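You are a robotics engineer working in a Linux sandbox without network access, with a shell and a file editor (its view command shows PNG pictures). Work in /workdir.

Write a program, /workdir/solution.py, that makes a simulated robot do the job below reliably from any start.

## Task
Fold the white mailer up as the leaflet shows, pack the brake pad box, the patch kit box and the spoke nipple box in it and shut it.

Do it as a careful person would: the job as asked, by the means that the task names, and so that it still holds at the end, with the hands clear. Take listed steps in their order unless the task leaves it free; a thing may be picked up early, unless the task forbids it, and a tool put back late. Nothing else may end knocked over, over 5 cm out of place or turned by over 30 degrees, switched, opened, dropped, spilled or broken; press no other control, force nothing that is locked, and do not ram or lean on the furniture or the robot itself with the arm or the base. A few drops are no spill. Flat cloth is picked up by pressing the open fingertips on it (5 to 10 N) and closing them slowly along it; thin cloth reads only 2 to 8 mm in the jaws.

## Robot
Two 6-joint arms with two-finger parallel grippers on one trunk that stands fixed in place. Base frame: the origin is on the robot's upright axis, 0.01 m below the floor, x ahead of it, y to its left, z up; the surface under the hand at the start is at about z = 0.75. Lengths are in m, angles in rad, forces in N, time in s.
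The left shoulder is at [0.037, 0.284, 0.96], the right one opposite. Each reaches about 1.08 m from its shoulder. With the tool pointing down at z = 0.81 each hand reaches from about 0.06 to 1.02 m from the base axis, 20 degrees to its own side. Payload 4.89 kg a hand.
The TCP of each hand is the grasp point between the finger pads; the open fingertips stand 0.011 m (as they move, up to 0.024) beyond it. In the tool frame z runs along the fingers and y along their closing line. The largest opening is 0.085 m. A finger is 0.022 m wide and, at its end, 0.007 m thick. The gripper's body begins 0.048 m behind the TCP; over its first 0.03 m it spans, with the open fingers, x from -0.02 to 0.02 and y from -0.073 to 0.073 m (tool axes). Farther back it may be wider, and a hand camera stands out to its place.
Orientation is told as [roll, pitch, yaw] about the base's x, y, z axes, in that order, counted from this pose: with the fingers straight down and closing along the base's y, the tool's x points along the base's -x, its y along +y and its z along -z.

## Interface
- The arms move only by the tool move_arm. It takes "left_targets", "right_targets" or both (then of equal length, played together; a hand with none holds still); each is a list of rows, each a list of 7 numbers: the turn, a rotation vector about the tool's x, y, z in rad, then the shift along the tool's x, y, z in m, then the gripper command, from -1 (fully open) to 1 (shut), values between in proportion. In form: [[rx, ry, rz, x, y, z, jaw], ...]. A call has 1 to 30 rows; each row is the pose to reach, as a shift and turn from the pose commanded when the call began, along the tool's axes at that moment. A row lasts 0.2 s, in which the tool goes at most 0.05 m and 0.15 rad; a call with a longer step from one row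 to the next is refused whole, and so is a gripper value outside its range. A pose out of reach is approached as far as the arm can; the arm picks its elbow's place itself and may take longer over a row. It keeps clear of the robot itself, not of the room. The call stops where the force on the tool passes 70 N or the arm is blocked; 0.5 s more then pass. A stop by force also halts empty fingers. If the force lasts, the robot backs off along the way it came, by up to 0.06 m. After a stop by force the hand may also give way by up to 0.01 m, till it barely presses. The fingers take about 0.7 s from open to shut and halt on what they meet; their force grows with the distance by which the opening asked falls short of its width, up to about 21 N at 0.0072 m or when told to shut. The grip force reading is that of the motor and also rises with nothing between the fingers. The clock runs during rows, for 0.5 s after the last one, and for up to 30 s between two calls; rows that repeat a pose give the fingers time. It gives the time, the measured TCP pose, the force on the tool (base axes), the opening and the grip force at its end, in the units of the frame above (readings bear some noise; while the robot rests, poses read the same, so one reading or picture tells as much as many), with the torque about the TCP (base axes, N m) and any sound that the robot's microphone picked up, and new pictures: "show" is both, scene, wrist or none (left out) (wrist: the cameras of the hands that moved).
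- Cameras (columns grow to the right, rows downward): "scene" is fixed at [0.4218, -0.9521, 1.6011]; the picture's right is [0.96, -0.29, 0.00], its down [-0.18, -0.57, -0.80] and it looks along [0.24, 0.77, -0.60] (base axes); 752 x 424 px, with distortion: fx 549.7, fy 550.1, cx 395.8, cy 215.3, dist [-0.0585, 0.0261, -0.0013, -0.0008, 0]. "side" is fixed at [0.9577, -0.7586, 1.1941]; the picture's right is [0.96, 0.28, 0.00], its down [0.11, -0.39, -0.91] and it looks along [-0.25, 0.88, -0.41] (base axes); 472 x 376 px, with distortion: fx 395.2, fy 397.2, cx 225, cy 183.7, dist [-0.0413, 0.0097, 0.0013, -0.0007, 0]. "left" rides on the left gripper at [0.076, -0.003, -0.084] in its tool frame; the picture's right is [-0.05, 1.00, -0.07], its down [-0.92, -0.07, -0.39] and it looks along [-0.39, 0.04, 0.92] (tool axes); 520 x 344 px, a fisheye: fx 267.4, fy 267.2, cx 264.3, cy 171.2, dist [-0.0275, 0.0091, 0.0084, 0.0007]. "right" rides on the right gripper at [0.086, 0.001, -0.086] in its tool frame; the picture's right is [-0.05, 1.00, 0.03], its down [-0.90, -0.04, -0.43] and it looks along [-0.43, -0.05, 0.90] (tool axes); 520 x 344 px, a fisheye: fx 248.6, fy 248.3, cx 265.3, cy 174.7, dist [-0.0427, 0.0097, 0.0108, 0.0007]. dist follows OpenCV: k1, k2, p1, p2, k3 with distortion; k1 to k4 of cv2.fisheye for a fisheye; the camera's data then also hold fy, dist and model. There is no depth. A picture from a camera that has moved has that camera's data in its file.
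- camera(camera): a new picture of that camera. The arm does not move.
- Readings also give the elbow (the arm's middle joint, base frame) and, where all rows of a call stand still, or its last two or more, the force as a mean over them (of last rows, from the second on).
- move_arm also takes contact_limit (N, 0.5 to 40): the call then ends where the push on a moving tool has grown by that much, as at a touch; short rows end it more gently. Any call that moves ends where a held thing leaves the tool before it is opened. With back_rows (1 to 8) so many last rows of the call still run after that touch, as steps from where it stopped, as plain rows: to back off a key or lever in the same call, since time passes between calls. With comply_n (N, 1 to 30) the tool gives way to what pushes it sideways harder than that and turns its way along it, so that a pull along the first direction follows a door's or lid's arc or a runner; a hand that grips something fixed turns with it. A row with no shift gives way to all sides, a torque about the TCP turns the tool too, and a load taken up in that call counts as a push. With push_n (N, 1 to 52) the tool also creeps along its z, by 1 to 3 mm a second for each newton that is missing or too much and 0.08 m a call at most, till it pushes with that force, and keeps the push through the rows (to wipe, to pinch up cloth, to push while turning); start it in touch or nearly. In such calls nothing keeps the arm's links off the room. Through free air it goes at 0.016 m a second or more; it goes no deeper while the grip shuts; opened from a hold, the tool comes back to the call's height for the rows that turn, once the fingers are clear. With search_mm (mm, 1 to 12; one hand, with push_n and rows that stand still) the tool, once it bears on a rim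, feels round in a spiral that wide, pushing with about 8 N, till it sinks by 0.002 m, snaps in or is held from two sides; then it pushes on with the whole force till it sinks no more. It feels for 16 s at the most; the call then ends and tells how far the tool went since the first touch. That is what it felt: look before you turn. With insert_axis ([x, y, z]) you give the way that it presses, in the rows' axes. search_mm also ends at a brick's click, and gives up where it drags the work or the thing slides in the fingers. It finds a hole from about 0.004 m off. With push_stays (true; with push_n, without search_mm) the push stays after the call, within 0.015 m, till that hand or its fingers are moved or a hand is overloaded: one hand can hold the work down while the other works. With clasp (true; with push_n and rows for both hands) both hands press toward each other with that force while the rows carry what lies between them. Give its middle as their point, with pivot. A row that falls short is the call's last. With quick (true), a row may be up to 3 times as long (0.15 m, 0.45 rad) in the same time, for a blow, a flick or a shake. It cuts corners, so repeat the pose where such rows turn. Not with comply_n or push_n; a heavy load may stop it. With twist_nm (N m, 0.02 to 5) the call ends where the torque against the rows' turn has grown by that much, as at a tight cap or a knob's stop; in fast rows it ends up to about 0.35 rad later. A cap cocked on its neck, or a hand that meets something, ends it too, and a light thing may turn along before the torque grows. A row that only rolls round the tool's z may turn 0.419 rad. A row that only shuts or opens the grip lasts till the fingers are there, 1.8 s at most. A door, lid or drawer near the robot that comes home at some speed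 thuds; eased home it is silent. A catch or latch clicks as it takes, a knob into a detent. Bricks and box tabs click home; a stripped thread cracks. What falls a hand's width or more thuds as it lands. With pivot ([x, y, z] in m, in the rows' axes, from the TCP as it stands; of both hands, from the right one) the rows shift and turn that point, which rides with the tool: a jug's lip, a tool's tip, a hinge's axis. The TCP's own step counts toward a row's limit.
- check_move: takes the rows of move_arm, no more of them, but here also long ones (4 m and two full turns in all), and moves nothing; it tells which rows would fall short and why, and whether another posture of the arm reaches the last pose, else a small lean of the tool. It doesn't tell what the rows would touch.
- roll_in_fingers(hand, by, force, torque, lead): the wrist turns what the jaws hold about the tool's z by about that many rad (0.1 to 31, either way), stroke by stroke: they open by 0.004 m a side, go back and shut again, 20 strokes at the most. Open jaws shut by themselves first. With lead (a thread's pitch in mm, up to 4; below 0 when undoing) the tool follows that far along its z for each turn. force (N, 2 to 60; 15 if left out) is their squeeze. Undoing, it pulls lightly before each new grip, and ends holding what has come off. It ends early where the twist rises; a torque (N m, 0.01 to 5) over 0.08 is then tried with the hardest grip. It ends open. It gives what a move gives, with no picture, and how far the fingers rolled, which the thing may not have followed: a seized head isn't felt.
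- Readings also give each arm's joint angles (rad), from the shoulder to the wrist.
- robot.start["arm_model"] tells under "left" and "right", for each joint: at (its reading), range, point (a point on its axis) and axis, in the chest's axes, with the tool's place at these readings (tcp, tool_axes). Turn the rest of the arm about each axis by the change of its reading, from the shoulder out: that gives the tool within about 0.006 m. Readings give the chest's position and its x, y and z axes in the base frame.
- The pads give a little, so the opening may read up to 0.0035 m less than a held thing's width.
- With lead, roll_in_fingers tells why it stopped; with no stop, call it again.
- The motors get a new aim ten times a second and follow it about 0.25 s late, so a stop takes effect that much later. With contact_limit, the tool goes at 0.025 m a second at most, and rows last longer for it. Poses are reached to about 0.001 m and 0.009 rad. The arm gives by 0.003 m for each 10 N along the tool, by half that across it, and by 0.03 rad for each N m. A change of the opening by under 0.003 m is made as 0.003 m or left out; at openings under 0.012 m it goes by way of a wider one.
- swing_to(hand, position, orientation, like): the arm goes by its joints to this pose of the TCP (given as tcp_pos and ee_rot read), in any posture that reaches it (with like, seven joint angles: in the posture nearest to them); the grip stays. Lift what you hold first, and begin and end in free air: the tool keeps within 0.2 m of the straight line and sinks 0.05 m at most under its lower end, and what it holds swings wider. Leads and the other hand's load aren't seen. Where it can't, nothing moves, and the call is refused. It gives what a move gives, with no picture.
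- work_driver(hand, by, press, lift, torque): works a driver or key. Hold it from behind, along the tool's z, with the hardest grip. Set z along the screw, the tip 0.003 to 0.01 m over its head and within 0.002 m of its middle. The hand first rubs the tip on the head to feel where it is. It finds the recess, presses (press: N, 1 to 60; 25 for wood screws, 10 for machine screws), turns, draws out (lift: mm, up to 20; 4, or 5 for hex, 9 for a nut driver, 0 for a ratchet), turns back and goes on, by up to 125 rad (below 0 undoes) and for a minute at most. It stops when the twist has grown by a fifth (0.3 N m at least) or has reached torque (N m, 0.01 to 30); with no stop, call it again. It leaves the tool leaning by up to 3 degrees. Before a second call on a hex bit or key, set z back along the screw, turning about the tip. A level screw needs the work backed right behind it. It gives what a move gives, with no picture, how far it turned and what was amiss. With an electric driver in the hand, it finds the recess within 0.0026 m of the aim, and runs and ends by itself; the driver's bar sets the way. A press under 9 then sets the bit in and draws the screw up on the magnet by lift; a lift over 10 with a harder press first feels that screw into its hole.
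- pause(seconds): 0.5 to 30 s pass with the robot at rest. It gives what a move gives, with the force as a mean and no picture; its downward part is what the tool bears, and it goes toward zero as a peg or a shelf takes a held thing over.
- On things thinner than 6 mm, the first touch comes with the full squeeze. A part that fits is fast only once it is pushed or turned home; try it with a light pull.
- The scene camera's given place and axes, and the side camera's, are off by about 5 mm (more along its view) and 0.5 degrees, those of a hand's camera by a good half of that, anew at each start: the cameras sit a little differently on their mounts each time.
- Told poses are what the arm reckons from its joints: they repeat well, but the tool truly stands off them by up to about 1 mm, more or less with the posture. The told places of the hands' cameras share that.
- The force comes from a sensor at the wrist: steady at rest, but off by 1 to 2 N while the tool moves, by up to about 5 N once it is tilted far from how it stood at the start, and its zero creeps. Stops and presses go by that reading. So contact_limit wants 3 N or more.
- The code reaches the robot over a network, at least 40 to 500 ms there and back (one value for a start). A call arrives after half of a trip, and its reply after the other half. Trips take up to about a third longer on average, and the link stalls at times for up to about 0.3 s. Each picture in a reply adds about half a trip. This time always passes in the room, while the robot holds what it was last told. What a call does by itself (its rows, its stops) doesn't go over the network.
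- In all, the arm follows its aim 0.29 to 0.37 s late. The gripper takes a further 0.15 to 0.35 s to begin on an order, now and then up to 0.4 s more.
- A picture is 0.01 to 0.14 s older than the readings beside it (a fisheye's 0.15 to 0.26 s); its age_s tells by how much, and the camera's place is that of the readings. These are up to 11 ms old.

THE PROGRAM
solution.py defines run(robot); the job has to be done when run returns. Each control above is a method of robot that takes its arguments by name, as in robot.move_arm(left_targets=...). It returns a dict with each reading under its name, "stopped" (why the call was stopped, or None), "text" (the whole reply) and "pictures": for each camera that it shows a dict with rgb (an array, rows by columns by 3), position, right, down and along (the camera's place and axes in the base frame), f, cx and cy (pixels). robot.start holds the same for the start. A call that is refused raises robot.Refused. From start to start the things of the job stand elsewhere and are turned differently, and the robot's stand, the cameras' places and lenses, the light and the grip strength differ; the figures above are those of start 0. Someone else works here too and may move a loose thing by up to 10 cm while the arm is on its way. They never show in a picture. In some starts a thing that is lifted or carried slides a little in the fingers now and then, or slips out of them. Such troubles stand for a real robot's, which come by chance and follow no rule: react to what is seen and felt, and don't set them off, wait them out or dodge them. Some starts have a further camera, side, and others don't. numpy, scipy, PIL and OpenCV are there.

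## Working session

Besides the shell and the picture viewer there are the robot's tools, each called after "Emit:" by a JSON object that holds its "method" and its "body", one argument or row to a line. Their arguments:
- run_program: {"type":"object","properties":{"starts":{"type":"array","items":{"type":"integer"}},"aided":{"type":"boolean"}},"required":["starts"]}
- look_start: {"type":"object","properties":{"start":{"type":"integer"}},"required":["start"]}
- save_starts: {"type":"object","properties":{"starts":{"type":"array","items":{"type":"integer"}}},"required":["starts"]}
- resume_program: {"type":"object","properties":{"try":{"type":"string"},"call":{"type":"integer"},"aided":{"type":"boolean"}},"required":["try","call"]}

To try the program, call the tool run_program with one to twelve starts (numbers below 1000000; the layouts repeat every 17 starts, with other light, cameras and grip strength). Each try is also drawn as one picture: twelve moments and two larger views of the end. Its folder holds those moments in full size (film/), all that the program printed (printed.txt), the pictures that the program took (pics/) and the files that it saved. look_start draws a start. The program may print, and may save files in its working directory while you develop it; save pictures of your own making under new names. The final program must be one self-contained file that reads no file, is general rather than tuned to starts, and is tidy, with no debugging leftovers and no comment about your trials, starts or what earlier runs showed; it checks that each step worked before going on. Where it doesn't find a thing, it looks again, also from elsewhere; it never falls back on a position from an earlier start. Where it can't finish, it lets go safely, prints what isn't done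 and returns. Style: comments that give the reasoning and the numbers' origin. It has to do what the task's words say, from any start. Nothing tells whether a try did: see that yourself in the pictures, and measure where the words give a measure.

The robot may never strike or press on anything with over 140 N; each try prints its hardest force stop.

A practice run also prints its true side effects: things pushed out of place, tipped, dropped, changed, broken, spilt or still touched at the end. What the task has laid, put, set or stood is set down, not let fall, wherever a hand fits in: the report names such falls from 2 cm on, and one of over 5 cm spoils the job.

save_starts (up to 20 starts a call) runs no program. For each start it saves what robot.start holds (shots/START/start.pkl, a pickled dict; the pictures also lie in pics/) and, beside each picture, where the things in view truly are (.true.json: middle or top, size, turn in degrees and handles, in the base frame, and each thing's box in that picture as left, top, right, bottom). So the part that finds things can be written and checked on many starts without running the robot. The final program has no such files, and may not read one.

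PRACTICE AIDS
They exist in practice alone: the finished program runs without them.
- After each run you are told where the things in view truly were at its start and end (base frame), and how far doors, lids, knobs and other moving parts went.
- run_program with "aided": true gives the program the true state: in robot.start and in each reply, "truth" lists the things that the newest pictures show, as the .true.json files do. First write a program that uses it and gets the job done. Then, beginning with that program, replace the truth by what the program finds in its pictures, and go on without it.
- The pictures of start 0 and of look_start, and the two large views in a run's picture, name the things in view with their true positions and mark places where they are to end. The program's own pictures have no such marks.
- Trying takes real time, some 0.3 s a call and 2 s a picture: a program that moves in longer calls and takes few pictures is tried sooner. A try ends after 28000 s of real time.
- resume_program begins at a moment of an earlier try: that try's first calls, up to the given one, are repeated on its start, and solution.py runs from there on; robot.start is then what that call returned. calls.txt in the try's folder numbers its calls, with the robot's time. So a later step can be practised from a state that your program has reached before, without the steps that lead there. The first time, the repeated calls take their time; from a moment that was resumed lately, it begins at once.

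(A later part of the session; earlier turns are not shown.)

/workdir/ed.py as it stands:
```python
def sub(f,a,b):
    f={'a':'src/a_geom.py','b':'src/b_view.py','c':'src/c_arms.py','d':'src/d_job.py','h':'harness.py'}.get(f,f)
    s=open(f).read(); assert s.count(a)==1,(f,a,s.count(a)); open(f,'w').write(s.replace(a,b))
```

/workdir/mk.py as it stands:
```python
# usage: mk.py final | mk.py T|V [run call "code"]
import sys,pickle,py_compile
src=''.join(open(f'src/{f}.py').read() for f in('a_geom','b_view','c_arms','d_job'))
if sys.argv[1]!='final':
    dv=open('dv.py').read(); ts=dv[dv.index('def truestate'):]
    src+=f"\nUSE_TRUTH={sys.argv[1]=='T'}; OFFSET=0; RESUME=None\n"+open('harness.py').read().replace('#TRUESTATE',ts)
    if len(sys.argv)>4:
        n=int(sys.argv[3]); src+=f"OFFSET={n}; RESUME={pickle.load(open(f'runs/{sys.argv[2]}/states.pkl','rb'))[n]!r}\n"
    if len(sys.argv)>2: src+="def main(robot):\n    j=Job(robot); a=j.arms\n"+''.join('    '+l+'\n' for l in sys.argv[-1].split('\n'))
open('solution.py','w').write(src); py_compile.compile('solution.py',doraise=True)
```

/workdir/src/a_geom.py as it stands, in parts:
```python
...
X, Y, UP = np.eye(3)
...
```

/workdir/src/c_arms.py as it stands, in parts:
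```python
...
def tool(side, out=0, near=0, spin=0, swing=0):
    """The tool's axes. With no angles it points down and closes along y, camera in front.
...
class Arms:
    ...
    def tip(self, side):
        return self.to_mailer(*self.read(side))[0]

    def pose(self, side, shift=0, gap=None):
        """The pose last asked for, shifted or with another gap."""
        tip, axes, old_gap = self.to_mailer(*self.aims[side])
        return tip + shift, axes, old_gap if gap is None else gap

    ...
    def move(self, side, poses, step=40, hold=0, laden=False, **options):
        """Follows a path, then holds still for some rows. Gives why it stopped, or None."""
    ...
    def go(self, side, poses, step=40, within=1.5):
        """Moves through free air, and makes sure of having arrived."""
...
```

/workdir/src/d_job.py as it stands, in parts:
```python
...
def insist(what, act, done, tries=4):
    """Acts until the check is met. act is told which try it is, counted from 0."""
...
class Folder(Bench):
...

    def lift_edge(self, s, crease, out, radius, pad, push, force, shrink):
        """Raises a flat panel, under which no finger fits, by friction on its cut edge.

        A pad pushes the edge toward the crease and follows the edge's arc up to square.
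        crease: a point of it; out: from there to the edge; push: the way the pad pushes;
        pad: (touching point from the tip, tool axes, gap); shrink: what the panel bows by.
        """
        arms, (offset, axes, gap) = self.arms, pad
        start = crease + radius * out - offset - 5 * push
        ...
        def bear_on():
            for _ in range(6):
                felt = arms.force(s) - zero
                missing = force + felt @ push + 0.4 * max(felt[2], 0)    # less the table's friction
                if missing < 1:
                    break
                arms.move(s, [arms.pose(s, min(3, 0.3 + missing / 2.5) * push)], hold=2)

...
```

```bash
cd /workdir && for r in 0 13 6 7; do echo == $r; awk '/LOOK.*lift_back/{f=1} /overbend_back/{f=0} f' runs/036_start$r/log.txt | grep -E "lift_edge|bear_on|LOOK" | sed 's/  */ /g; s/\[ /[/g; s/|[0-9]*\]/]/; s/lift_edge//; s/g0.0\/[0-9]*//' | cut -c1-110 | grep -v -E ":(78[0-9]) " | head -42; done
```

```text
== 0
 LOOK 33 lift_back:839 0s q0.50 B=32 Lid=2 d[-0.1 -1.1 0.1] ERR[-0.5 0.2 -0.1] 
[40] :792 l[-136.8 29.8 -1.1] F[-0. 0.2 0.3]  
[41] :798 l[-137.6 29.8 -2. ] F[0.1 0.5 0.4]  
[42] :798 l[-137. 29.2 -2.6] F[0.1 0.2 0.1]  
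[43] :798 l[-136.6 29.9 -3.7] F[0.2 0.4 0.2]  
[44] :798 l[-137.3 30. -4.4] F[0.3 0. 0.1]  
[45] :809 l[-131.6 29.8 -4.7] F[-2.8 -0.1 0.3]  
[46] bear_on:807 l[-130.3 30.1 -4.7] F[-4.9 0.1 0.2]  white=[2 0 2]0/0 
[47] bear_on:807 l[-128.1 30.3 -4.8] F[-9.3 0.5 1.8]  white=[4 -1 2]-1/0 
[48] bear_on:807 l[-126.9 29.9 -4.9] F[-10.3 1.8 1.2]  
[49] bear_on:807 l[-126.5 30.2 -4.9] F[-11.8 -0.5 1. ]  white=[6 -1 2]-1/0 
[50] :812 l[-126.3 30.3 -3.7] F[-11. 0.7 -0.9]  
[51] bear_on:807 l[-125.8 30.3 -3.8] F[-13.1 0.3 -0.8]  
[52] :822 l[-61.6 29.3 56.5] F[-3.7 -1.4 1. ]  F=90 
[53] :823 l[-98.7 30.1 42. ] F[-0.9 -0.5 0.6]  F=54 
[54] :825 l[-108.4 29.5 87.8] F[0. 0.1 -0.8]  F=44 
 LOOK 57 lift_front:846 0s q0.49 F=46 d[1.7 0.1 -0.7] ERR[-0.8 0.4 -0.1] 
== 13
 LOOK 33 lift_back:839 0s q0.50 B=34 Lid=1 d[-0.1 -0.2 0. ] ERR[-0.4 0.3 -0. ] 
[40] :792 l[-136.9 29.5 0.3] F[0.5 -0.1 0.6]  TOUCH
[41] :798 l[-136.9 29.9 0.3] F[0.5 -1.3 2.7]  
[42] :809 l[-131.8 30.5 0.1] F[-3.6 0.1 3.8]  
[43] bear_on:807 l[-131.7 30.5 0.2] F[-10.5 1.7 6.5]  
[44] bear_on:807 l[-130. 30.4 0.5] F[-12. 1.8 6.5]  white=[2 0 2]-0/0 
[45] bear_on:807 l[-129.9 30.4 0.5] F[-13.7 3. 7.1]  
[46] bear_on:807 l[-128.2 30.4 0.4] F[-13.5 1.3 6.7]  white=[4 0 2]-0/0 
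[47] bear_on:807 l[-128.2 30.4 0.4] F[-13.5 1.1 6.6]  
[48] bear_on:807 l[-128.2 30.4 0.5] F[-17.1 1. 7.5]  
[49] :812 l[-126.8 30.7 2.9] F[-11.8 2.3 -0.4]  F=2 
[50] :822 l[-62.5 29.5 60.3] F[0.7 0.3 0.1]  white=[7 0 2]-0/0 
[51] :823 l[-99.7 30.1 46.7] F[0.6 -0.3 0.2]  
[52] :825 l[-109. 30.4 93.8] F[0.2 -0.6 0. ]  
 LOOK 55 lift_front:846 0s q0.53 F=0 d[5. -1.1 -0.3] ERR[-0.2 0.7 -0.1] 
[62] :792 l[-137.8 29.9 0.2] F[0.3 0.1 0.7]  TOUCH
[63] :798 l[-137.1 29.1 0.4] F[0.8 0.4 2.6]  
[64] :809 l[-131.9 29.2 0.3] F[-1.6 0.3 3.1]  
[65] bear_on:807 l[-131.9 29.2 0.5] F[-8.4 -2.5 5.5]  
[66] bear_on:807 l[-130.2 29.6 0.5] F[-14.1 -0.1 9. ]  white=[2 -1 2]0/0 
[67] bear_on:807 l[-129.1 29.6 0.5] F[-13.8 1.2 7.1]  
[68] bear_on:807 l[-128.1 29.5 0.5] F[-16.2 2.2 7.3]  white=[4 0 2]0/0 
[69] bear_on:807 l[-127.9 29.5 0.6] F[-18.7 1.9 7.7]  
[70] :812 l[-126.6 29.7 3.4] F[-12.6 -0.7 0.2]  
[71] bear_on:807 l[-126.6 29.8 3.1] F[-15.3 0.6 1.1]  
[72] :822 l[-61.7 29.8 59.5] F[-2.8 -0.5 1.4]  F=90 white=[7 0 2]0/0 
[73] :823 l[-98.2 29.8 46.3] F[-0.2 -0.1 1.1]  F=56 
[74] :825 l[-108. 29.8 92.6] F[0.6 0.2 0. ]  F=45 
 LOOK 77 lift_front:846 0s q0.48 F=44 d[4. -1. -0.1] ERR[-0.3 0.7 0. ] 
== 6
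 LOOK 34 lift_back:839 0s q0.53 B=33 Lid=2 d[0. 0.3 0. ] ERR[0.3 -0.6 -0. ] 
[41] :792 r[-136.9 -29.9 0. ] F[-0.4 0.5 2.7]  TOUCH
[42] :809 r[-132.5 -29.6 -0.1] F[-4.4 0.5 2.3]  
[43] bear_on:807 r[-130.6 -29.7 -0.1] F[-8. 0.1 2.9]  white=[2 1 1]-0/0 
[44] bear_on:807 r[-129.6 -29.8 0. ] F[-9.6 0. 3.6]  
[45] bear_on:807 r[-128.1 -29.5 0.1] F[-12.3 -1.4 3.4]  white=[5 1 1]-0/0 
[46] bear_on:807 r[-127.9 -29.5 0.1] F[-13.2 0.3 3.2]  
[47] :812 r[-127.2 -29.9 1.2] F[-10.5 1.1 -1.1]  
[48] bear_on:807 r[-127.2 -29.9 1.3] F[-11.8 -1.4 -0.2]  
[49] :822 r[-62. -29.8 60.4] F[-0.5 -0.3 0.6]  F=4 white=[7 2 1]1/0 
[50] :823 r[-99.8 -30. 46.8] F[0.8 0.2 1.1]  
[51] :825 r[-109.3 -29.3 93. ] F[0.6 0.1 -0.5]  
 LOOK 54 lift_front:846 0s q0.54 F=3 d[4.4 -0.6 0.6] ERR[0.1 -0.6 0. ] 
[61] :792 r[-137.1 -30. 0. ] F[0.8 0.9 1.9]  TOUCH
[62] :809 r[-132.3 -29.7 -0.3] F[-4.1 0.2 2.3]  
[63] bear_on:807 r[-130.5 -29.8 -0.1] F[-7.8 -0.2 3.3]  white=[2 1 1]0/0 
[64] bear_on:807 r[-127.9 -29.4 0. ] F[-9.4 -0.9 3.9]  white=[4 2 1]0/0 
[65] bear_on:807 r[-127.1 -29.5 -0.2] F[-13.3 -0.2 4.5]  F=2 
[66] bear_on:807 r[-125.8 -29.7 0. ] F[-13.6 -0.5 4.4]  white=[6 1 1]0/0 
[67] bear_on:807 r[-125.9 -29.6 0.1] F[-16.9 -3.1 6.4]  
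[68] :812 r[-124.9 -29.6 3.7] F[-13. 1.8 -0.1]  F=6 
[69] bear_on:807 r[-124.7 -29.6 3.7] F[-16.4 -1.2 1.1]  
[70] :822 r[-60.4 -29.8 58.7] F[-2.7 1.5 2.1]  F=90 white=[8 2 1]0/0 
[71] :823 r[-96. -30. 45.3] F[0.1 0.3 0.7]  F=57 
[72] :825 r[-105.8 -29.6 91.8] F[0.6 -0.6 0.6]  F=46 
 LOOK 75 lift_front:846 0s q0.53 F=46 d[5.5 -1.1 0.5] ERR[0.8 -0.8 -0.1] 
== 7
 LOOK 33 lift_back:839 0s q0.59 B=33 Lid=1 d[-0.7 0.4 -0.1] ERR[-0.7 -1. -0.4] 
[40] :792 r[-136.9 -29.7 0.1] F[-0.8 0.1 -0.2]  TOUCH
[41] :798 r[-136.7 -30.5 -0.2] F[-2.2 -0.3 5.7]  
[42] :809 r[-132.6 -30.6 -0.1] F[-0. -0.4 3.3]  STOP stopped in row 4 (right hand): the force on the tool pass
[43] bear_on:807 r[-130.3 -30.2 0.1] F[-3.8 0.2 0.7]  
[44] bear_on:807 r[-127.5 -29.9 0.1] F[-2.5 0.2 0.6]  white=[6 0 2]1/0 
[45] bear_on:807 r[-124.5 -29.9 0.1] F[-2.9 -0.8 0.1]  white=[8 0 2]1/0 
[46] bear_on:807 r[-120.9 -29.2 0.1] F[-0.9 0.2 -0.3]  white=[12 0 2]1/0 
[47] bear_on:807 r[-118.2 -29.1 0.1] F[-1.8 -0.2 -0.3]  white=[15 0 2]1/0 
[48] bear_on:807 r[-114.9 -28.9 0.2] F[-2.1 -0.1 0.6]  white=[18 0 2]1/0 
[49] :812 r[-114.8 -29.5 1.7] F[-0.4 -0.1 -0.3]  
[50] :822 r[-54.5 -29.2 58.4] F[-0.7 0.6 0.5]  
[51] :823 r[-92.1 -29. 45. ] F[-0.4 0.3 0.2]  
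[52] :825 r[-102.1 -29.4 91.8] F[-0.3 0.3 0. ]  
 LOOK 55 lift_front:846 0s q0.56 F=2 d[15.4 8.3 -0.2] ERR[-0.5 -1.3 -0.5] 
[62] :792 r[-137.4 -29.2 0.2] F[-0.9 0.3 -0.1]  TOUCH
[63] :798 r[-137.4 -29.7 0.2] F[-0.9 1. 2.3]  
[64] :809 r[-131.9 -29.9 0.1] F[-0.2 0.2 0.6]  STOP stopped in row 4 (right hand): the force on the tool passe
[65] bear_on:807 r[-129.4 -29.6 -0.1] F[-2.6 0. -0.5]  white=[4 -1 2]1/0 
[66] bear_on:807 r[-126.5 -30.7 0.2] F[-1.2 0.3 0.1]  B=32 white=[6 0 2]1/0 
[67] bear_on:807 r[-123.2 -30.6 -0.1] F[-2.9 0. 0.2]  white=[9 -1 2]1/0 
[68] bear_on:807 r[-120.7 -30.3 -0. ] F[-2.8 0.2 0. ]  white=[12 0 2]1/0 
[69] bear_on:807 r[-117.7 -30.2 -0.1] F[-2.6 -0.3 0.1]  white=[15 -1 2]1/0 
[70] bear_on:807 r[-114.4 -30. 0.1] F[-2.6 0.2 1. ]  white=[19 -1 2]1/0 
[71] :812 r[-114.6 -29.9 1.8] F[-1.5 0.7 0.2]  
[72] :822 r[-55.2 -30. 57.5] F[-1.3 0.9 0.1]  
[73] :823 r[-92. -29.8 44.5] F[0.1 0.2 0.1]  
[74] :825 r[-102. -30.2 91.2] F[-1.4 -0.1 -0.5]  
 LOOK 77 lift_front:846 0s q0.56 F=2 d[16.1 7.7 -0.1] ERR[-0.5 -1.3 -0.5] 
[84] :792 r[-137.3 -30.4 0.2] F[-0.3 0.4 0.2]  TOUCH
[85] :798 r[-137.3 -30.3 0.2] F[0.6 -0.2 2.5]  
[86] :809 r[-131.5 -30.3 0.1] F[-2.8 -0. 4.5]  
[87] bear_on:807 r[-131.3 -30.2 0.1] F[-8.3 -1.7 5. ]  
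[88] bear_on:807 r[-129.5 -30.5 0.1] F[-12.1 -0.9 6.9]  white=[4 0 2]1/0 
[89] bear_on:807 r[-127.6 -30.2 -0.1] F[-14.7 -1.4 6.4]  
[90] bear_on:807 r[-126.4 -30.5 -0.1] F[-21.2 -0.3 8. ]  white=[6 -1 2]1/0 
[91] bear_on:807 r[-125.4 -30.4 0.1] F[-21.6 -0.9 8.1]  
[92] :812 r[-124.8 -30.5 3.5] F[-18.7 0.1 0.2]  F=3 white=[8 -1 2]-0/0 
[93] :822 r[-61.7 -30.4 58.6] F[-4.3 0.1 2.1]  F=90 
[94] :823 r[-96.9 -30.6 45.5] F[-2. 0. 1.6]  F=58 
[95] :825 r[-106.2 -30.2 91.7] F[-1.1 0.5 -0.3]  F=45 white=[6 -1 2]-0/0 
 LOOK 98 lift_front:846 0s q0.48 F=45 d[1.6 1.8 -0.5] ERR[-0. -1.6 -0.5] 
```

```bash
cd /workdir && grep "STOP" runs/03[1-6]_*/log.txt | grep -v "left the tool" | grep -v "changed by" | sed 's/  */ /g; s/runs\///; s/log.txt//; s/the force on the tool//' | cut -c1-210 | head -30; grep -c "lift_edge.*TOUCH" runs/03[1-6]_*/log.txt | tr '\n' ' '; sed -n 40,44p runs/036_start7/calls.txt | cut -c1-300
```

```text
032_start7/:[210|497] survey:1027 l[-38.6 189.4 203.4] F[-0.2 -0.1 -1.6] g85.2/0 STOP the arm was blocked (forearm on somethin
032_start7/:[212|501] withdraw:1267 l[-37.2 184.1 212.9] F[-0.5 -0.1 -1.8] g85.2/0 STOP the arm was blocked (forearm on somethin
032_start9/:[75|191] hold_front:717 r[-56.3 -23.2 37.7] F[-0.6 -1.1 1.9] g2.9/57 B=85 white=[ 0 -2 3]-0/0 STOP  passed its limit a
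032_start9/:[98|240] park:638 r[ -39.8 -199.8 189.8] F[-0.9 -0.1 1.6] g85.2/0 white=[0 2 3]-0/0 STOP  passed its limit a
036_start7/:[42|88] lift_edge:809 r[-132.6 -30.6 -0.1] F[-0. -0.4 3.3] g0.0/38 STOP stopped in row 4 (right hand):  passed its limit at 88 N (the readings are from after the stop); the commande
036_start7/:[64|130] lift_edge:809 r[-131.9 -29.9 0.1] F[-0.2 0.2 0.6] g0.0/43 STOP stopped in row 4 (right hand):  passed its limit at 81 N (the readings are from after the stop); the commande
036_start7/:[347|758] park:642 l[ 34.2 111.9 150.7] F[-0.4 4.8 -2.1] g56.4/0 F=89 Lid=-5 lW=90 white=[13 19 19]2/4 brake=[16 74 27]-1/4 patch=[ 18 -11 31]7/4 spoke=[-7 35 27]-1/4 STOP stopped in row 2 (right ha
runs/031_start1/log.txt:0 runs/031_start2/log.txt:0 runs/031_start3/log.txt:0 runs/032_start0/log.txt:0 runs/032_start10/log.txt:0 runs/032_start14/log.txt:0 runs/032_start6/log.txt:0 runs/032_start7/log.txt:0 runs/032_start9/log.txt:0 runs/033_start9/log.txt:0 runs/034_start9/log.txt:0 runs/035_start6/log.txt:0 runs/036_start0/log.txt:3 runs/036_start10/log.txt:4 runs/036_start12/log.txt:4 runs/036_start13/log.txt:5 runs/036_start4/log.txt:4 runs/036_start6/log.txt:5 runs/036_start7/log.txt:6 runs/036_start9/log.txt:4 40 85.2 s move_arm
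41 86.6 s move_arm
42 87.9 s move_arm
43 89.3 s move_arm
44 90.7 s move_arm
```

```bash
cd /workdir && cat > e1.py <<'EOF'
from ed import sub
sub('d',"def insist(what, act, done, tries=4):","def insist(what, act, done, tries=5):")
sub('d','''            arms.move(s, [arms.pose(s, 0.35 * (load - 3) * UP)], hold=2)
        low''','''            arms.move(s, [arms.pose(s, 0.35 * (load - 3) * UP)], hold=2)
        if arms.tip(s)[2] < -2:         # beyond the table's edge, so go by the pictures
            arms.go(s, [(start + 0.7 * UP, axes, gap)], within=0.6)
        low''')
sub('d','''        arms.move(s, [arms.pose(s, 6 * push)], step=3, hold=2)
        bear_on()
''','''        if arms.move(s, [arms.pose(s, 6 * push)], step=1, hold=2):      # a stop frees the holder too
            return arms.go(s, [arms.pose(s, 70 * UP + 10 * out)], within=40)
        bear_on()
''')
sub('d',"(11 * X, tool(s), 0), X, 12 + 3 * attempt, 1.5)","(11 * X, tool(s), 0), X, 15 + 1.5 * attempt, 2.5)")
EOF
python3 e1.py; python3 mk.py T; cp -r src old/src_ctx7a
```

```text
(no output)
```

Emit:
{"method": "run_program", "body": {
  "starts": [1,2,3,5,8,11,15,16,6,7,10,12],
  "aided": true
}}

```text
start 1: the program ran to its end; ended at 886 s after 364 calls; force stops 0; side effects: none; picture: runs/048_start1/film.png
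truly, at the start (base frame, m): white mailer middle [0.626, 0.003, 0.736], turned -104.0 degrees; brake pad box middle [0.707, 0.321, 0.742], turned 83.0 degrees; white mailer inside top [0.63, 0.002, 0.737], turned -104.0 degrees; patch kit box middle [0.574, -0.282, 0.743], turned -117.0 degrees; spoke nipple box middle [0.653, -0.294, 0.743], turned -92.0 degrees; white mailer left front ear middle [0.568, 0.136, 0.736], turned to -0.0 degrees (shut 90.0, open 0.0); white mailer right lid wing middle [0.772, -0.142, 0.736], turned to 0.0 degrees (shut 90.0, open 0.0); white mailer right back ear middle [0.683, -0.13, 0.736], turned to 0.0 degrees (shut 90.0, open 0.0); white mailer right inner wall middle [0.579, -0.188, 0.736], turned to 0.0 degrees (shut 90.0, open 0.0); white mailer front wall middle [0.54, 0.024, 0.736], turned to 0.0 degrees (shut 90.0, open 0.0); white mailer left outer wall middle [0.656, 0.125, 0.736], turned to -0.0 degrees (shut 90.0, open 0.0); white mailer right wall top middle [0.587, -0.154, 0.736], turned to 0.0 degrees (shut 90.0, open 0.0); white mailer left wall top middle [0.665, 0.16, 0.736], turned to 0.0 degrees (shut 90.0, open 0.0); white mailer left inner wall middle [0.673, 0.194, 0.736], turned to 0.0 degrees (shut 90.0, open 0.0); white mailer right outer wall middle [0.596, -0.119, 0.736], turned to -0.0 degrees (shut 90.0, open 0.0); white mailer left back ear middle [0.738, 0.094, 0.736], turned to 0.0 degrees (shut 90.0, open 0.0)
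truly, at the end (base frame, m): white mailer middle [0.632, 0.023, 0.736], turned -91.0 degrees; brake pad box middle [0.636, 0.075, 0.745], turned 179.0 degrees; white mailer inside top [0.636, 0.023, 0.737], turned -91.0 degrees; patch kit box middle [0.635, -0.033, 0.746], turned -180.0 degrees; spoke nipple box middle [0.635, 0.024, 0.746], turned 179.0 degrees; white mailer right wall top middle [0.631, -0.067, 0.801], turned to 92.9 degrees (shut 90.0, open 0.0); white mailer left wall top middle [0.634, 0.113, 0.801], turned to 91.4 degrees (shut 90.0, open 0.0); white mailer right front ear middle [0.599, -0.067, 0.767], turned to 89.5 degrees (shut 90.0, open 0.0); white mailer left front ear middle [0.602, 0.114, 0.767], turned to 89.5 degrees (shut 90.0, open 0.0); white mailer right outer wall middle [0.631, -0.071, 0.769], turned to 89.6 degrees (shut 90.0, open 0.0); white mailer left outer wall middle [0.634, 0.116, 0.769], turned to 89.6 degrees (shut 90.0, open 0.0); white mailer right lid wing middle [0.632, -0.059, 0.775], turned to 89.3 degrees (shut 90.0, open 0.0); white mailer left lid wing middle [0.635, 0.105, 0.775], turned to 89.1 degrees (shut 90.0, open 0.0); white mailer right inner wall middle [0.631, -0.063, 0.769], turned to 86.5 degrees (shut 90.0, open 0.0); white mailer left inner wall middle [0.634, 0.109, 0.769], turned to 88.0 degrees (shut 90.0, open 0.0); white mailer right back ear middle [0.662, -0.068, 0.767], turned to 89.5 degrees (shut 90.0, open 0.0)
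truly, parts that move: white mailer left front ear turns from 90 (shut) to 0 (open) degrees: -0 at the start, -21 to 166.8 on the way, 89.5 at the end; white mailer right lid wing turns from 90 (shut) to 0 (open) degrees: 0 at the start, -2.1 to 163.8 on the way, 89.3 at the end; white mailer right back ear turns from 90 (shut) to 0 (open) degrees: 0 at the start, -27.8 to 156.3 on the way, 89.5 at the end; white mailer right inner wall turns from 90 (shut) to 0 (open) degrees: 0 at the start, 0 to 108.8 on the way, 86.5 at the end; white mailer front wall turns from 90 (shut) to 0 (open) degrees: 0 at the start, 0 to 145.6 on the way, 89.4 at the end; white mailer left outer wall turns from 90 (shut) to 0 (open) degrees: -0 at the start, -0.6 to 90.4 on the way, 89.6 at the end; white mailer right wall top turns from 90 (shut) to 0 (open) degrees: 0 at the start, 0 to 99.2 on the way, 92.9 at the end; white mailer left wall top turns from 90 (shut) to 0 (open) degrees: 0 at the start, -0.2 to 95.7 on the way, 91.4 at the end
The mailer is folded, packed and shut.

start 2: the program ran to its end; ended at 833 s after 369 calls; force stops 0; side effects: none; picture: runs/048_start2/film.png
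truly, at the start (base frame, m): white mailer middle [0.648, 0.001, 0.74], turned -100.0 degrees; brake pad box middle [0.713, 0.372, 0.747], turned -127.0 degrees; white mailer inside top [0.652, 0.001, 0.742], turned -100.0 degrees; patch kit box middle [0.642, -0.34, 0.747], turned -108.0 degrees; spoke nipple box middle [0.78, -0.285, 0.747], turned -105.0 degrees; white mailer left inner wall middle [0.683, 0.195, 0.74], turned to 0.0 degrees (shut 90.0, open 0.0); white mailer left front ear middle [0.582, 0.13, 0.74], turned to -0.0 degrees (shut 90.0, open 0.0); white mailer left wall top middle [0.677, 0.16, 0.74], turned to 0.0 degrees (shut 90.0, open 0.0); white mailer left outer wall middle [0.671, 0.125, 0.74], turned to -0.0 degrees (shut 90.0, open 0.0); white mailer right inner wall middle [0.613, -0.193, 0.74], turned to 0.0 degrees (shut 90.0, open 0.0); white mailer right wall top middle [0.619, -0.158, 0.74], turned to 0.0 degrees (shut 90.0, open 0.0); white mailer left back ear middle [0.755, 0.099, 0.74], turned to 0.0 degrees (shut 90.0, open 0.0); white mailer right outer wall middle [0.625, -0.123, 0.74], turned to -0.0 degrees (shut 90.0, open 0.0); white mailer front wall middle [0.561, 0.017, 0.74], turned to 0.0 degrees (shut 90.0, open 0.0); white mailer right back ear middle [0.714, -0.128, 0.74], turned to 0.0 degrees (shut 90.0, open 0.0); white mailer right front ear middle [0.541, -0.096, 0.74], turned to -0.0 degrees (shut 90.0, open 0.0)
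truly, at the end (base frame, m): white mailer middle [0.656, 0.004, 0.74], turned -91.0 degrees; brake pad box middle [0.659, 0.056, 0.75], turned 179.0 degrees; white mailer inside top [0.66, 0.004, 0.742], turned -91.0 degrees; patch kit box middle [0.659, -0.048, 0.75], turned 179.0 degrees; spoke nipple box middle [0.659, 0.004, 0.75], turned 179.0 degrees; white mailer right wall top middle [0.655, -0.086, 0.805], turned to 92.9 degrees (shut 90.0, open 0.0); white mailer left wall top middle [0.658, 0.094, 0.805], turned to 91.1 degrees (shut 90.0, open 0.0); white mailer right front ear middle [0.623, -0.086, 0.772], turned to 89.5 degrees (shut 90.0, open 0.0); white mailer right outer wall middle [0.655, -0.09, 0.773], turned to 89.6 degrees (shut 90.0, open 0.0); white mailer left front ear middle [0.626, 0.095, 0.772], turned to 89.5 degrees (shut 90.0, open 0.0); white mailer right lid wing middle [0.656, -0.079, 0.779], turned to 89.1 degrees (shut 90.0, open 0.0); white mailer left outer wall middle [0.658, 0.097, 0.773], turned to 89.6 degrees (shut 90.0, open 0.0); white mailer right inner wall middle [0.655, -0.083, 0.773], turned to 86.4 degrees (shut 90.0, open 0.0); white mailer left lid wing middle [0.659, 0.086, 0.779], turned to 89.1 degrees (shut 90.0, open 0.0); white mailer left inner wall middle [0.658, 0.09, 0.773], turned to 88.3 degrees (shut 90.0, open 0.0); white mailer right back ear middle [0.685, -0.087, 0.771], turned to 89.5 degrees (shut 90.0, open 0.0)
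truly, parts that move: white mailer left inner wall turns from 90 (shut) to 0 (open) degrees: 0 at the start, 0 to 109.4 on the way, 88.3 at the end; white mailer left front ear turns from 90 (shut) to 0 (open) degrees: -0 at the start, -25.2 to 165.6 on the way, 89.5 at the end; white mailer left wall top turns from 90 (shut) to 0 (open) degrees: 0 at the start, -0.3 to 98.2 on the way, 91.1 at the end; white mailer left outer wall turns from 90 (shut) to 0 (open) degrees: -0 at the start, -0 to 90.4 on the way, 89.6 at the end; white mailer right inner wall turns from 90 (shut) to 0 (open) degrees: 0 at the start, 0 to 108.4 on the way, 86.4 at the end; white mailer right wall top turns from 90 (shut) to 0 (open) degrees: 0 at the start, 0 to 99.2 on the way, 92.9 at the end; white mailer left back ear turns from 90 (shut) to 0 (open) degrees: 0 at the start, -27.5 to 157.3 on the way, 89.5 at the end; white mailer right outer wall turns from 90 (shut) to 0 (open) degrees: -0 at the start, -0 to 90.4 on the way, 89.6 at the end
The mailer is folded, packed and shut.

start 3: the program ran to its end; ended at 799 s after 365 calls; force stops 0; side effects: none; picture: runs/048_start3/film.png
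truly, at the start (base frame, m): white mailer middle [0.581, 0.047, 0.738], turned -93.0 degrees; brake pad box middle [0.728, 0.329, 0.745], turned 144.0 degrees; white mailer inside top [0.585, 0.047, 0.74], turned -93.0 degrees; patch kit box middle [0.55, -0.243, 0.745], turned -144.0 degrees; spoke nipple box middle [0.624, -0.326, 0.745], turned -118.0 degrees; white mailer left inner wall middle [0.59, 0.244, 0.738], turned to 0.0 degrees (shut 90.0, open 0.0); white mailer left wall top middle [0.588, 0.209, 0.738], turned to 0.0 degrees (shut 90.0, open 0.0); white mailer right inner wall middle [0.571, -0.15, 0.738], turned to 0.0 degrees (shut 90.0, open 0.0); white mailer left back ear middle [0.674, 0.158, 0.738], turned to 0.0 degrees (shut 90.0, open 0.0); white mailer left outer wall middle [0.587, 0.173, 0.738], turned to -0.0 degrees (shut 90.0, open 0.0); white mailer right wall top middle [0.573, -0.115, 0.738], turned to 0.0 degrees (shut 90.0, open 0.0); white mailer left lid wing middle [0.762, 0.144, 0.738], turned to 0.0 degrees (shut 90.0, open 0.0); white mailer right outer wall middle [0.575, -0.079, 0.738], turned to -0.0 degrees (shut 90.0, open 0.0); white mailer right back ear middle [0.663, -0.072, 0.738], turned to 0.0 degrees (shut 90.0, open 0.0); white mailer left front ear middle [0.499, 0.166, 0.738], turned to -0.0 degrees (shut 90.0, open 0.0); white mailer right lid wing middle [0.752, -0.067, 0.738], turned to 0.0 degrees (shut 90.0, open 0.0)
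truly, at the end (base frame, m): white mailer middle [0.586, 0.049, 0.738], turned -90.0 degrees; brake pad box middle [0.59, 0.099, 0.748], turned -180.0 degrees; white mailer inside top [0.59, 0.049, 0.74], turned -90.0 degrees; patch kit box middle [0.589, -0.002, 0.748], turned 180.0 degrees; spoke nipple box middle [0.589, 0.049, 0.748], turned -180.0 degrees; white mailer right wall top middle [0.586, -0.042, 0.803], turned to 92.7 degrees (shut 90.0, open 0.0); white mailer left wall top middle [0.587, 0.139, 0.803], turned to 92.7 degrees (shut 90.0, open 0.0); white mailer left front ear middle [0.555, 0.139, 0.77], turned to 89.5 degrees (shut 90.0, open 0.0); white mailer right front ear middle [0.554, -0.041, 0.77], turned to 89.5 degrees (shut 90.0, open 0.0); white mailer right outer wall middle [0.586, -0.045, 0.771], turned to 89.6 degrees (shut 90.0, open 0.0); white mailer left outer wall middle [0.587, 0.142, 0.771], turned to 89.6 degrees (shut 90.0, open 0.0); white mailer right lid wing middle [0.587, -0.034, 0.777], turned to 89.1 degrees (shut 90.0, open 0.0); white mailer left lid wing middle [0.588, 0.131, 0.777], turned to 89.1 degrees (shut 90.0, open 0.0); white mailer right inner wall middle [0.586, -0.038, 0.771], turned to 86.7 degrees (shut 90.0, open 0.0); white mailer left inner wall middle [0.587, 0.135, 0.771], turned to 86.7 degrees (shut 90.0, open 0.0); white mailer right back ear middle [0.617, -0.042, 0.769], turned to 89.5 degrees (shut 90.0, open 0.0)
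truly, parts that move: white mailer left inner wall turns from 90 (shut) to 0 (open) degrees: 0 at the start, 0 to 109.3 on the way, 86.7 at the end; white mailer left wall top turns from 90 (shut) to 0 (open) degrees: 0 at the start, 0 to 99 on the way, 92.7 at the end; white mailer right inner wall turns from 90 (shut) to 0 (open) degrees: 0 at the start, 0 to 109.4 on the way, 86.7 at the end; white mailer left back ear turns from 90 (shut) to 0 (open) degrees: 0 at the start, -31.6 to 157.5 on the way, 89.5 at the end; white mailer left outer wall turns from 90 (shut) to 0 (open) degrees: -0 at the start, -0 to 90.4 on the way, 89.6 at the end; white mailer right wall top turns from 90 (shut) to 0 (open) degrees: 0 at the start, -0.2 to 99.1 on the way, 92.7 at the end; white mailer left lid wing turns from 90 (shut) to 0 (open) degrees: 0 at the start, -0.5 to 163.4 on the way, 89.1 at the end; white mailer right outer wall turns from 90 (shut) to 0 (open) degrees: -0 at the start, -0 to 90.4 on the way, 89.6 at the end
The mailer is folded, packed and shut.

start 5: the program ran to its end; ended at 940 s after 399 calls; force stops 0; side effects: none; picture: runs/048_start5/film.png
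truly, at the start (base frame, m): white mailer middle [0.646, -0.029, 0.745], turned -109.0 degrees; brake pad box middle [0.636, 0.342, 0.752], turned 27.0 degrees; white mailer inside top [0.65, -0.031, 0.746], turned -109.0 degrees; patch kit box middle [0.664, -0.325, 0.751], turned -103.0 degrees; spoke nipple box middle [0.771, -0.307, 0.752], turned -95.0 degrees; white mailer left inner wall middle [0.712, 0.157, 0.745], turned to 0.0 degrees (shut 90.0, open 0.0); white mailer left wall top middle [0.7, 0.123, 0.745], turned to 0.0 degrees (shut 90.0, open 0.0); white mailer left outer wall middle [0.688, 0.09, 0.745], turned to -0.0 degrees (shut 90.0, open 0.0); white mailer left front ear middle [0.602, 0.108, 0.745], turned to -0.0 degrees (shut 90.0, open 0.0); white mailer left back ear middle [0.767, 0.05, 0.745], turned to 0.0 degrees (shut 90.0, open 0.0); white mailer front wall middle [0.563, 0.0, 0.745], turned to 0.0 degrees (shut 90.0, open 0.0); white mailer left lid wing middle [0.848, 0.012, 0.745], turned to 0.0 degrees (shut 90.0, open 0.0); white mailer back wall middle [0.73, -0.059, 0.745], turned to -0.0 degrees (shut 90.0, open 0.0); white mailer right inner wall middle [0.58, -0.215, 0.745], turned to 0.0 degrees (shut 90.0, open 0.0); white mailer right wall top middle [0.592, -0.182, 0.745], turned to 0.0 degrees (shut 90.0, open 0.0); orange t-shirt middle [0.906, -0.534, 0.774], its own corners (two of the hem, then the upper outer ends) [[0.828, -0.516, 0.745], [0.896, -0.563, 0.748], [0.898, -0.619, 0.745], [0.847, -0.447, 0.745]], the middle of its top edge [1.005, -0.554, 0.752], 18% lying open
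truly, at the end (base frame, m): white mailer middle [0.656, -0.01, 0.745], turned -91.0 degrees; brake pad box middle [0.659, 0.043, 0.755], turned -1.0 degrees; white mailer inside top [0.66, -0.01, 0.746], turned -91.0 degrees; patch kit box middle [0.66, -0.061, 0.754], turned 180.0 degrees; spoke nipple box middle [0.66, -0.01, 0.755], turned 180.0 degrees; white mailer right wall top middle [0.655, -0.101, 0.81], turned to 93.1 degrees (shut 90.0, open 0.0); white mailer left wall top middle [0.657, 0.08, 0.81], turned to 88.0 degrees (shut 90.0, open 0.0); white mailer left front ear middle [0.625, 0.08, 0.776], turned to 89.5 degrees (shut 90.0, open 0.0); white mailer right front ear middle [0.624, -0.1, 0.776], turned to 89.5 degrees (shut 90.0, open 0.0); white mailer right outer wall middle [0.655, -0.104, 0.778], turned to 89.6 degrees (shut 90.0, open 0.0); white mailer left outer wall middle [0.657, 0.083, 0.778], turned to 89.6 degrees (shut 90.0, open 0.0); white mailer right lid wing middle [0.657, -0.093, 0.784], turned to 89.1 degrees (shut 90.0, open 0.0); white mailer left lid wing middle [0.658, 0.072, 0.784], turned to 89.1 degrees (shut 90.0, open 0.0); white mailer right inner wall middle [0.655, -0.097, 0.778], turned to 86.3 degrees (shut 90.0, open 0.0); white mailer left inner wall middle [0.657, 0.076, 0.778], turned to 91.4 degrees (shut 90.0, open 0.0); white mailer right back ear middle [0.686, -0.101, 0.776], turned to 89.5 degrees (shut 90.0, open 0.0)
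truly, parts that move: white mailer left inner wall turns from 90 (shut) to 0 (open) degrees: 0 at the start, 0 to 109.9 on the way, 91.4 at the end; white mailer left wall top turns from 90 (shut) to 0 (open) degrees: 0 at the start, -0.2 to 96.4 on the way, 88 at the end; white mailer left outer wall turns from 90 (shut) to 0 (open) degrees: -0 at the start, -0.8 to 90.4 on the way, 89.6 at the end; white mailer left front ear turns from 90 (shut) to 0 (open) degrees: -0 at the start, -20.3 to 164.5 on the way, 89.5 at the end; white mailer left back ear turns from 90 (shut) to 0 (open) degrees: 0 at the start, -28.6 to 155.2 on the way, 89.5 at the end; white mailer front wall turns from 90 (shut) to 0 (open) degrees: 0 at the start, 0 to 145.3 on the way, 89.3 at the end; white mailer left lid wing turns from 90 (shut) to 0 (open) degrees: 0 at the start, 0 to 165.8 on the way, 89.1 at the end; white mailer back wall turns from 90 (shut) to 0 (open) degrees: -0 at the start, -0 to 92.4 on the way, 91 at the end
The mailer is folded, packed and shut.

start 8: the program ran to its end; ended at 368 s after 158 calls; force stops 0; side effects: none; picture: runs/048_start8/film.png
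truly, at the start (base frame, m): white mailer middle [0.704, 0.06, 0.744], turned -99.0 degrees; brake pad box middle [0.871, 0.329, 0.751], turned -3.0 degrees; white mailer inside top [0.708, 0.059, 0.745], turned -99.0 degrees; patch kit box middle [0.562, -0.2, 0.75], turned -128.0 degrees; spoke nipple box middle [0.661, -0.278, 0.751], turned -135.0 degrees; white mailer left front ear middle [0.634, 0.187, 0.744], turned to -0.0 degrees (shut 90.0, open 0.0); white mailer front wall middle [0.616, 0.073, 0.744], turned to 0.0 degrees (shut 90.0, open 0.0); white mailer left outer wall middle [0.723, 0.185, 0.744], turned to -0.0 degrees (shut 90.0, open 0.0); white mailer left wall top middle [0.728, 0.22, 0.744], turned to 0.0 degrees (shut 90.0, open 0.0); white mailer left inner wall middle [0.733, 0.255, 0.744], turned to 0.0 degrees (shut 90.0, open 0.0); white mailer right inner wall middle [0.675, -0.135, 0.744], turned to 0.0 degrees (shut 90.0, open 0.0); white mailer right wall top middle [0.68, -0.1, 0.744], turned to 0.0 degrees (shut 90.0, open 0.0); white mailer right front ear middle [0.6, -0.041, 0.744], turned to -0.0 degrees (shut 90.0, open 0.0); white mailer right outer wall middle [0.685, -0.065, 0.744], turned to -0.0 degrees (shut 90.0, open 0.0); white mailer left back ear middle [0.808, 0.161, 0.744], turned to 0.0 degrees (shut 90.0, open 0.0); white mailer right back ear middle [0.774, -0.067, 0.744], turned to 0.0 degrees (shut 90.0, open 0.0)
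truly, at the end (base frame, m): white mailer middle [0.74, 0.045, 0.744], turned -101.0 degrees; brake pad box middle [0.871, 0.329, 0.751], turned -3.0 degrees; white mailer inside top [0.743, 0.044, 0.746], turned -101.0 degrees; patch kit box middle [0.562, -0.2, 0.75], turned -128.0 degrees; spoke nipple box middle [0.661, -0.278, 0.751], turned -135.0 degrees; white mailer right outer wall middle [0.715, -0.079, 0.744], turned to 0.1 degrees (shut 90.0, open 0.0); white mailer back wall middle [0.822, 0.028, 0.761], turned to 31.1 degrees (shut 90.0, open 0.0); white mailer right back ear middle [0.798, -0.084, 0.76], turned to -0.0 degrees (shut 90.0, open 0.0); white mailer front wall middle [0.653, 0.062, 0.744], turned to 0.7 degrees (shut 90.0, open 0.0); white mailer right front ear middle [0.631, -0.051, 0.744], turned to 0.1 degrees (shut 90.0, open 0.0); white mailer right wall top middle [0.708, -0.114, 0.744], turned to -0.0 degrees (shut 90.0, open 0.0); white mailer lid middle [0.896, 0.013, 0.806], turned to -0.2 degrees (shut 90.0, open 0.0); white mailer right lid wing middle [0.875, -0.091, 0.806], turned to -0.0 degrees (shut 90.0, open 0.0); white mailer right inner wall middle [0.701, -0.149, 0.744], turned to 0.0 degrees (shut 90.0, open 0.0); white mailer left back ear middle [0.844, 0.141, 0.76], turned to -0.0 degrees (shut 90.0, open 0.0); white mailer left outer wall middle [0.764, 0.168, 0.744], turned to 0.1 degrees (shut 90.0, open 0.0)
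truly, parts that move: white mailer left front ear turns from 90 (shut) to 0 (open) degrees: -0 at the start, -0 to -0 on the way, 0 at the end; white mailer front wall turns from 90 (shut) to 0 (open) degrees: 0 at the start, 0 to 3.1 on the way, 0.7 at the end; white mailer left outer wall turns from 90 (shut) to 0 (open) degrees: -0 at the start, -0 to 0.1 on the way, 0.1 at the end; white mailer left wall top turns from 90 (shut) to 0 (open) degrees: 0 at the start, 0 to 0 on the way, 0 at the end; white mailer left inner wall turns from 90 (shut) to 0 (open) degrees: 0 at the start, 0 to 0 on the way, -0 at the end; white mailer right inner wall turns from 90 (shut) to 0 (open) degrees: 0 at the start, 0 to 0 on the way, 0 at the end; white mailer right wall top turns from 90 (shut) to 0 (open) degrees: 0 at the start, 0 to 0 on the way, -0 at the end; white mailer right front ear turns from 90 (shut) to 0 (open) degrees: -0 at the start, -0 to 0.1 on the way, 0.1 at the end
Stopped, because lifting the front wall didn't work. Not done: folding it, packing it, shutting it

start 11: the program ran to its end; ended at 813 s after 371 calls; force stops 0; side effects: none; picture: runs/048_start11/film.png
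truly, at the start (base frame, m): white mailer middle [0.602, -0.002, 0.74], turned -80.0 degrees; brake pad box middle [0.603, 0.356, 0.747], turned -73.0 degrees; white mailer inside top [0.606, -0.002, 0.742], turned -80.0 degrees; patch kit box middle [0.648, -0.321, 0.747], turned -107.0 degrees; spoke nipple box middle [0.747, -0.316, 0.747], turned -96.0 degrees; white mailer left inner wall middle [0.569, 0.192, 0.74], turned to 0.0 degrees (shut 90.0, open 0.0); white mailer left wall top middle [0.575, 0.157, 0.74], turned to 0.0 degrees (shut 90.0, open 0.0); white mailer left back ear middle [0.669, 0.126, 0.74], turned to 0.0 degrees (shut 90.0, open 0.0); white mailer left outer wall middle [0.581, 0.122, 0.74], turned to -0.0 degrees (shut 90.0, open 0.0); white mailer left lid wing middle [0.758, 0.132, 0.74], turned to 0.0 degrees (shut 90.0, open 0.0); white mailer right inner wall middle [0.635, -0.197, 0.74], turned to 0.0 degrees (shut 90.0, open 0.0); white mailer right wall top middle [0.629, -0.162, 0.74], turned to 0.0 degrees (shut 90.0, open 0.0); white mailer left front ear middle [0.496, 0.096, 0.74], turned to -0.0 degrees (shut 90.0, open 0.0); white mailer back wall middle [0.69, 0.013, 0.74], turned to -0.0 degrees (shut 90.0, open 0.0); white mailer right outer wall middle [0.623, -0.127, 0.74], turned to -0.0 degrees (shut 90.0, open 0.0); white mailer right back ear middle [0.708, -0.101, 0.74], turned to 0.0 degrees (shut 90.0, open 0.0)
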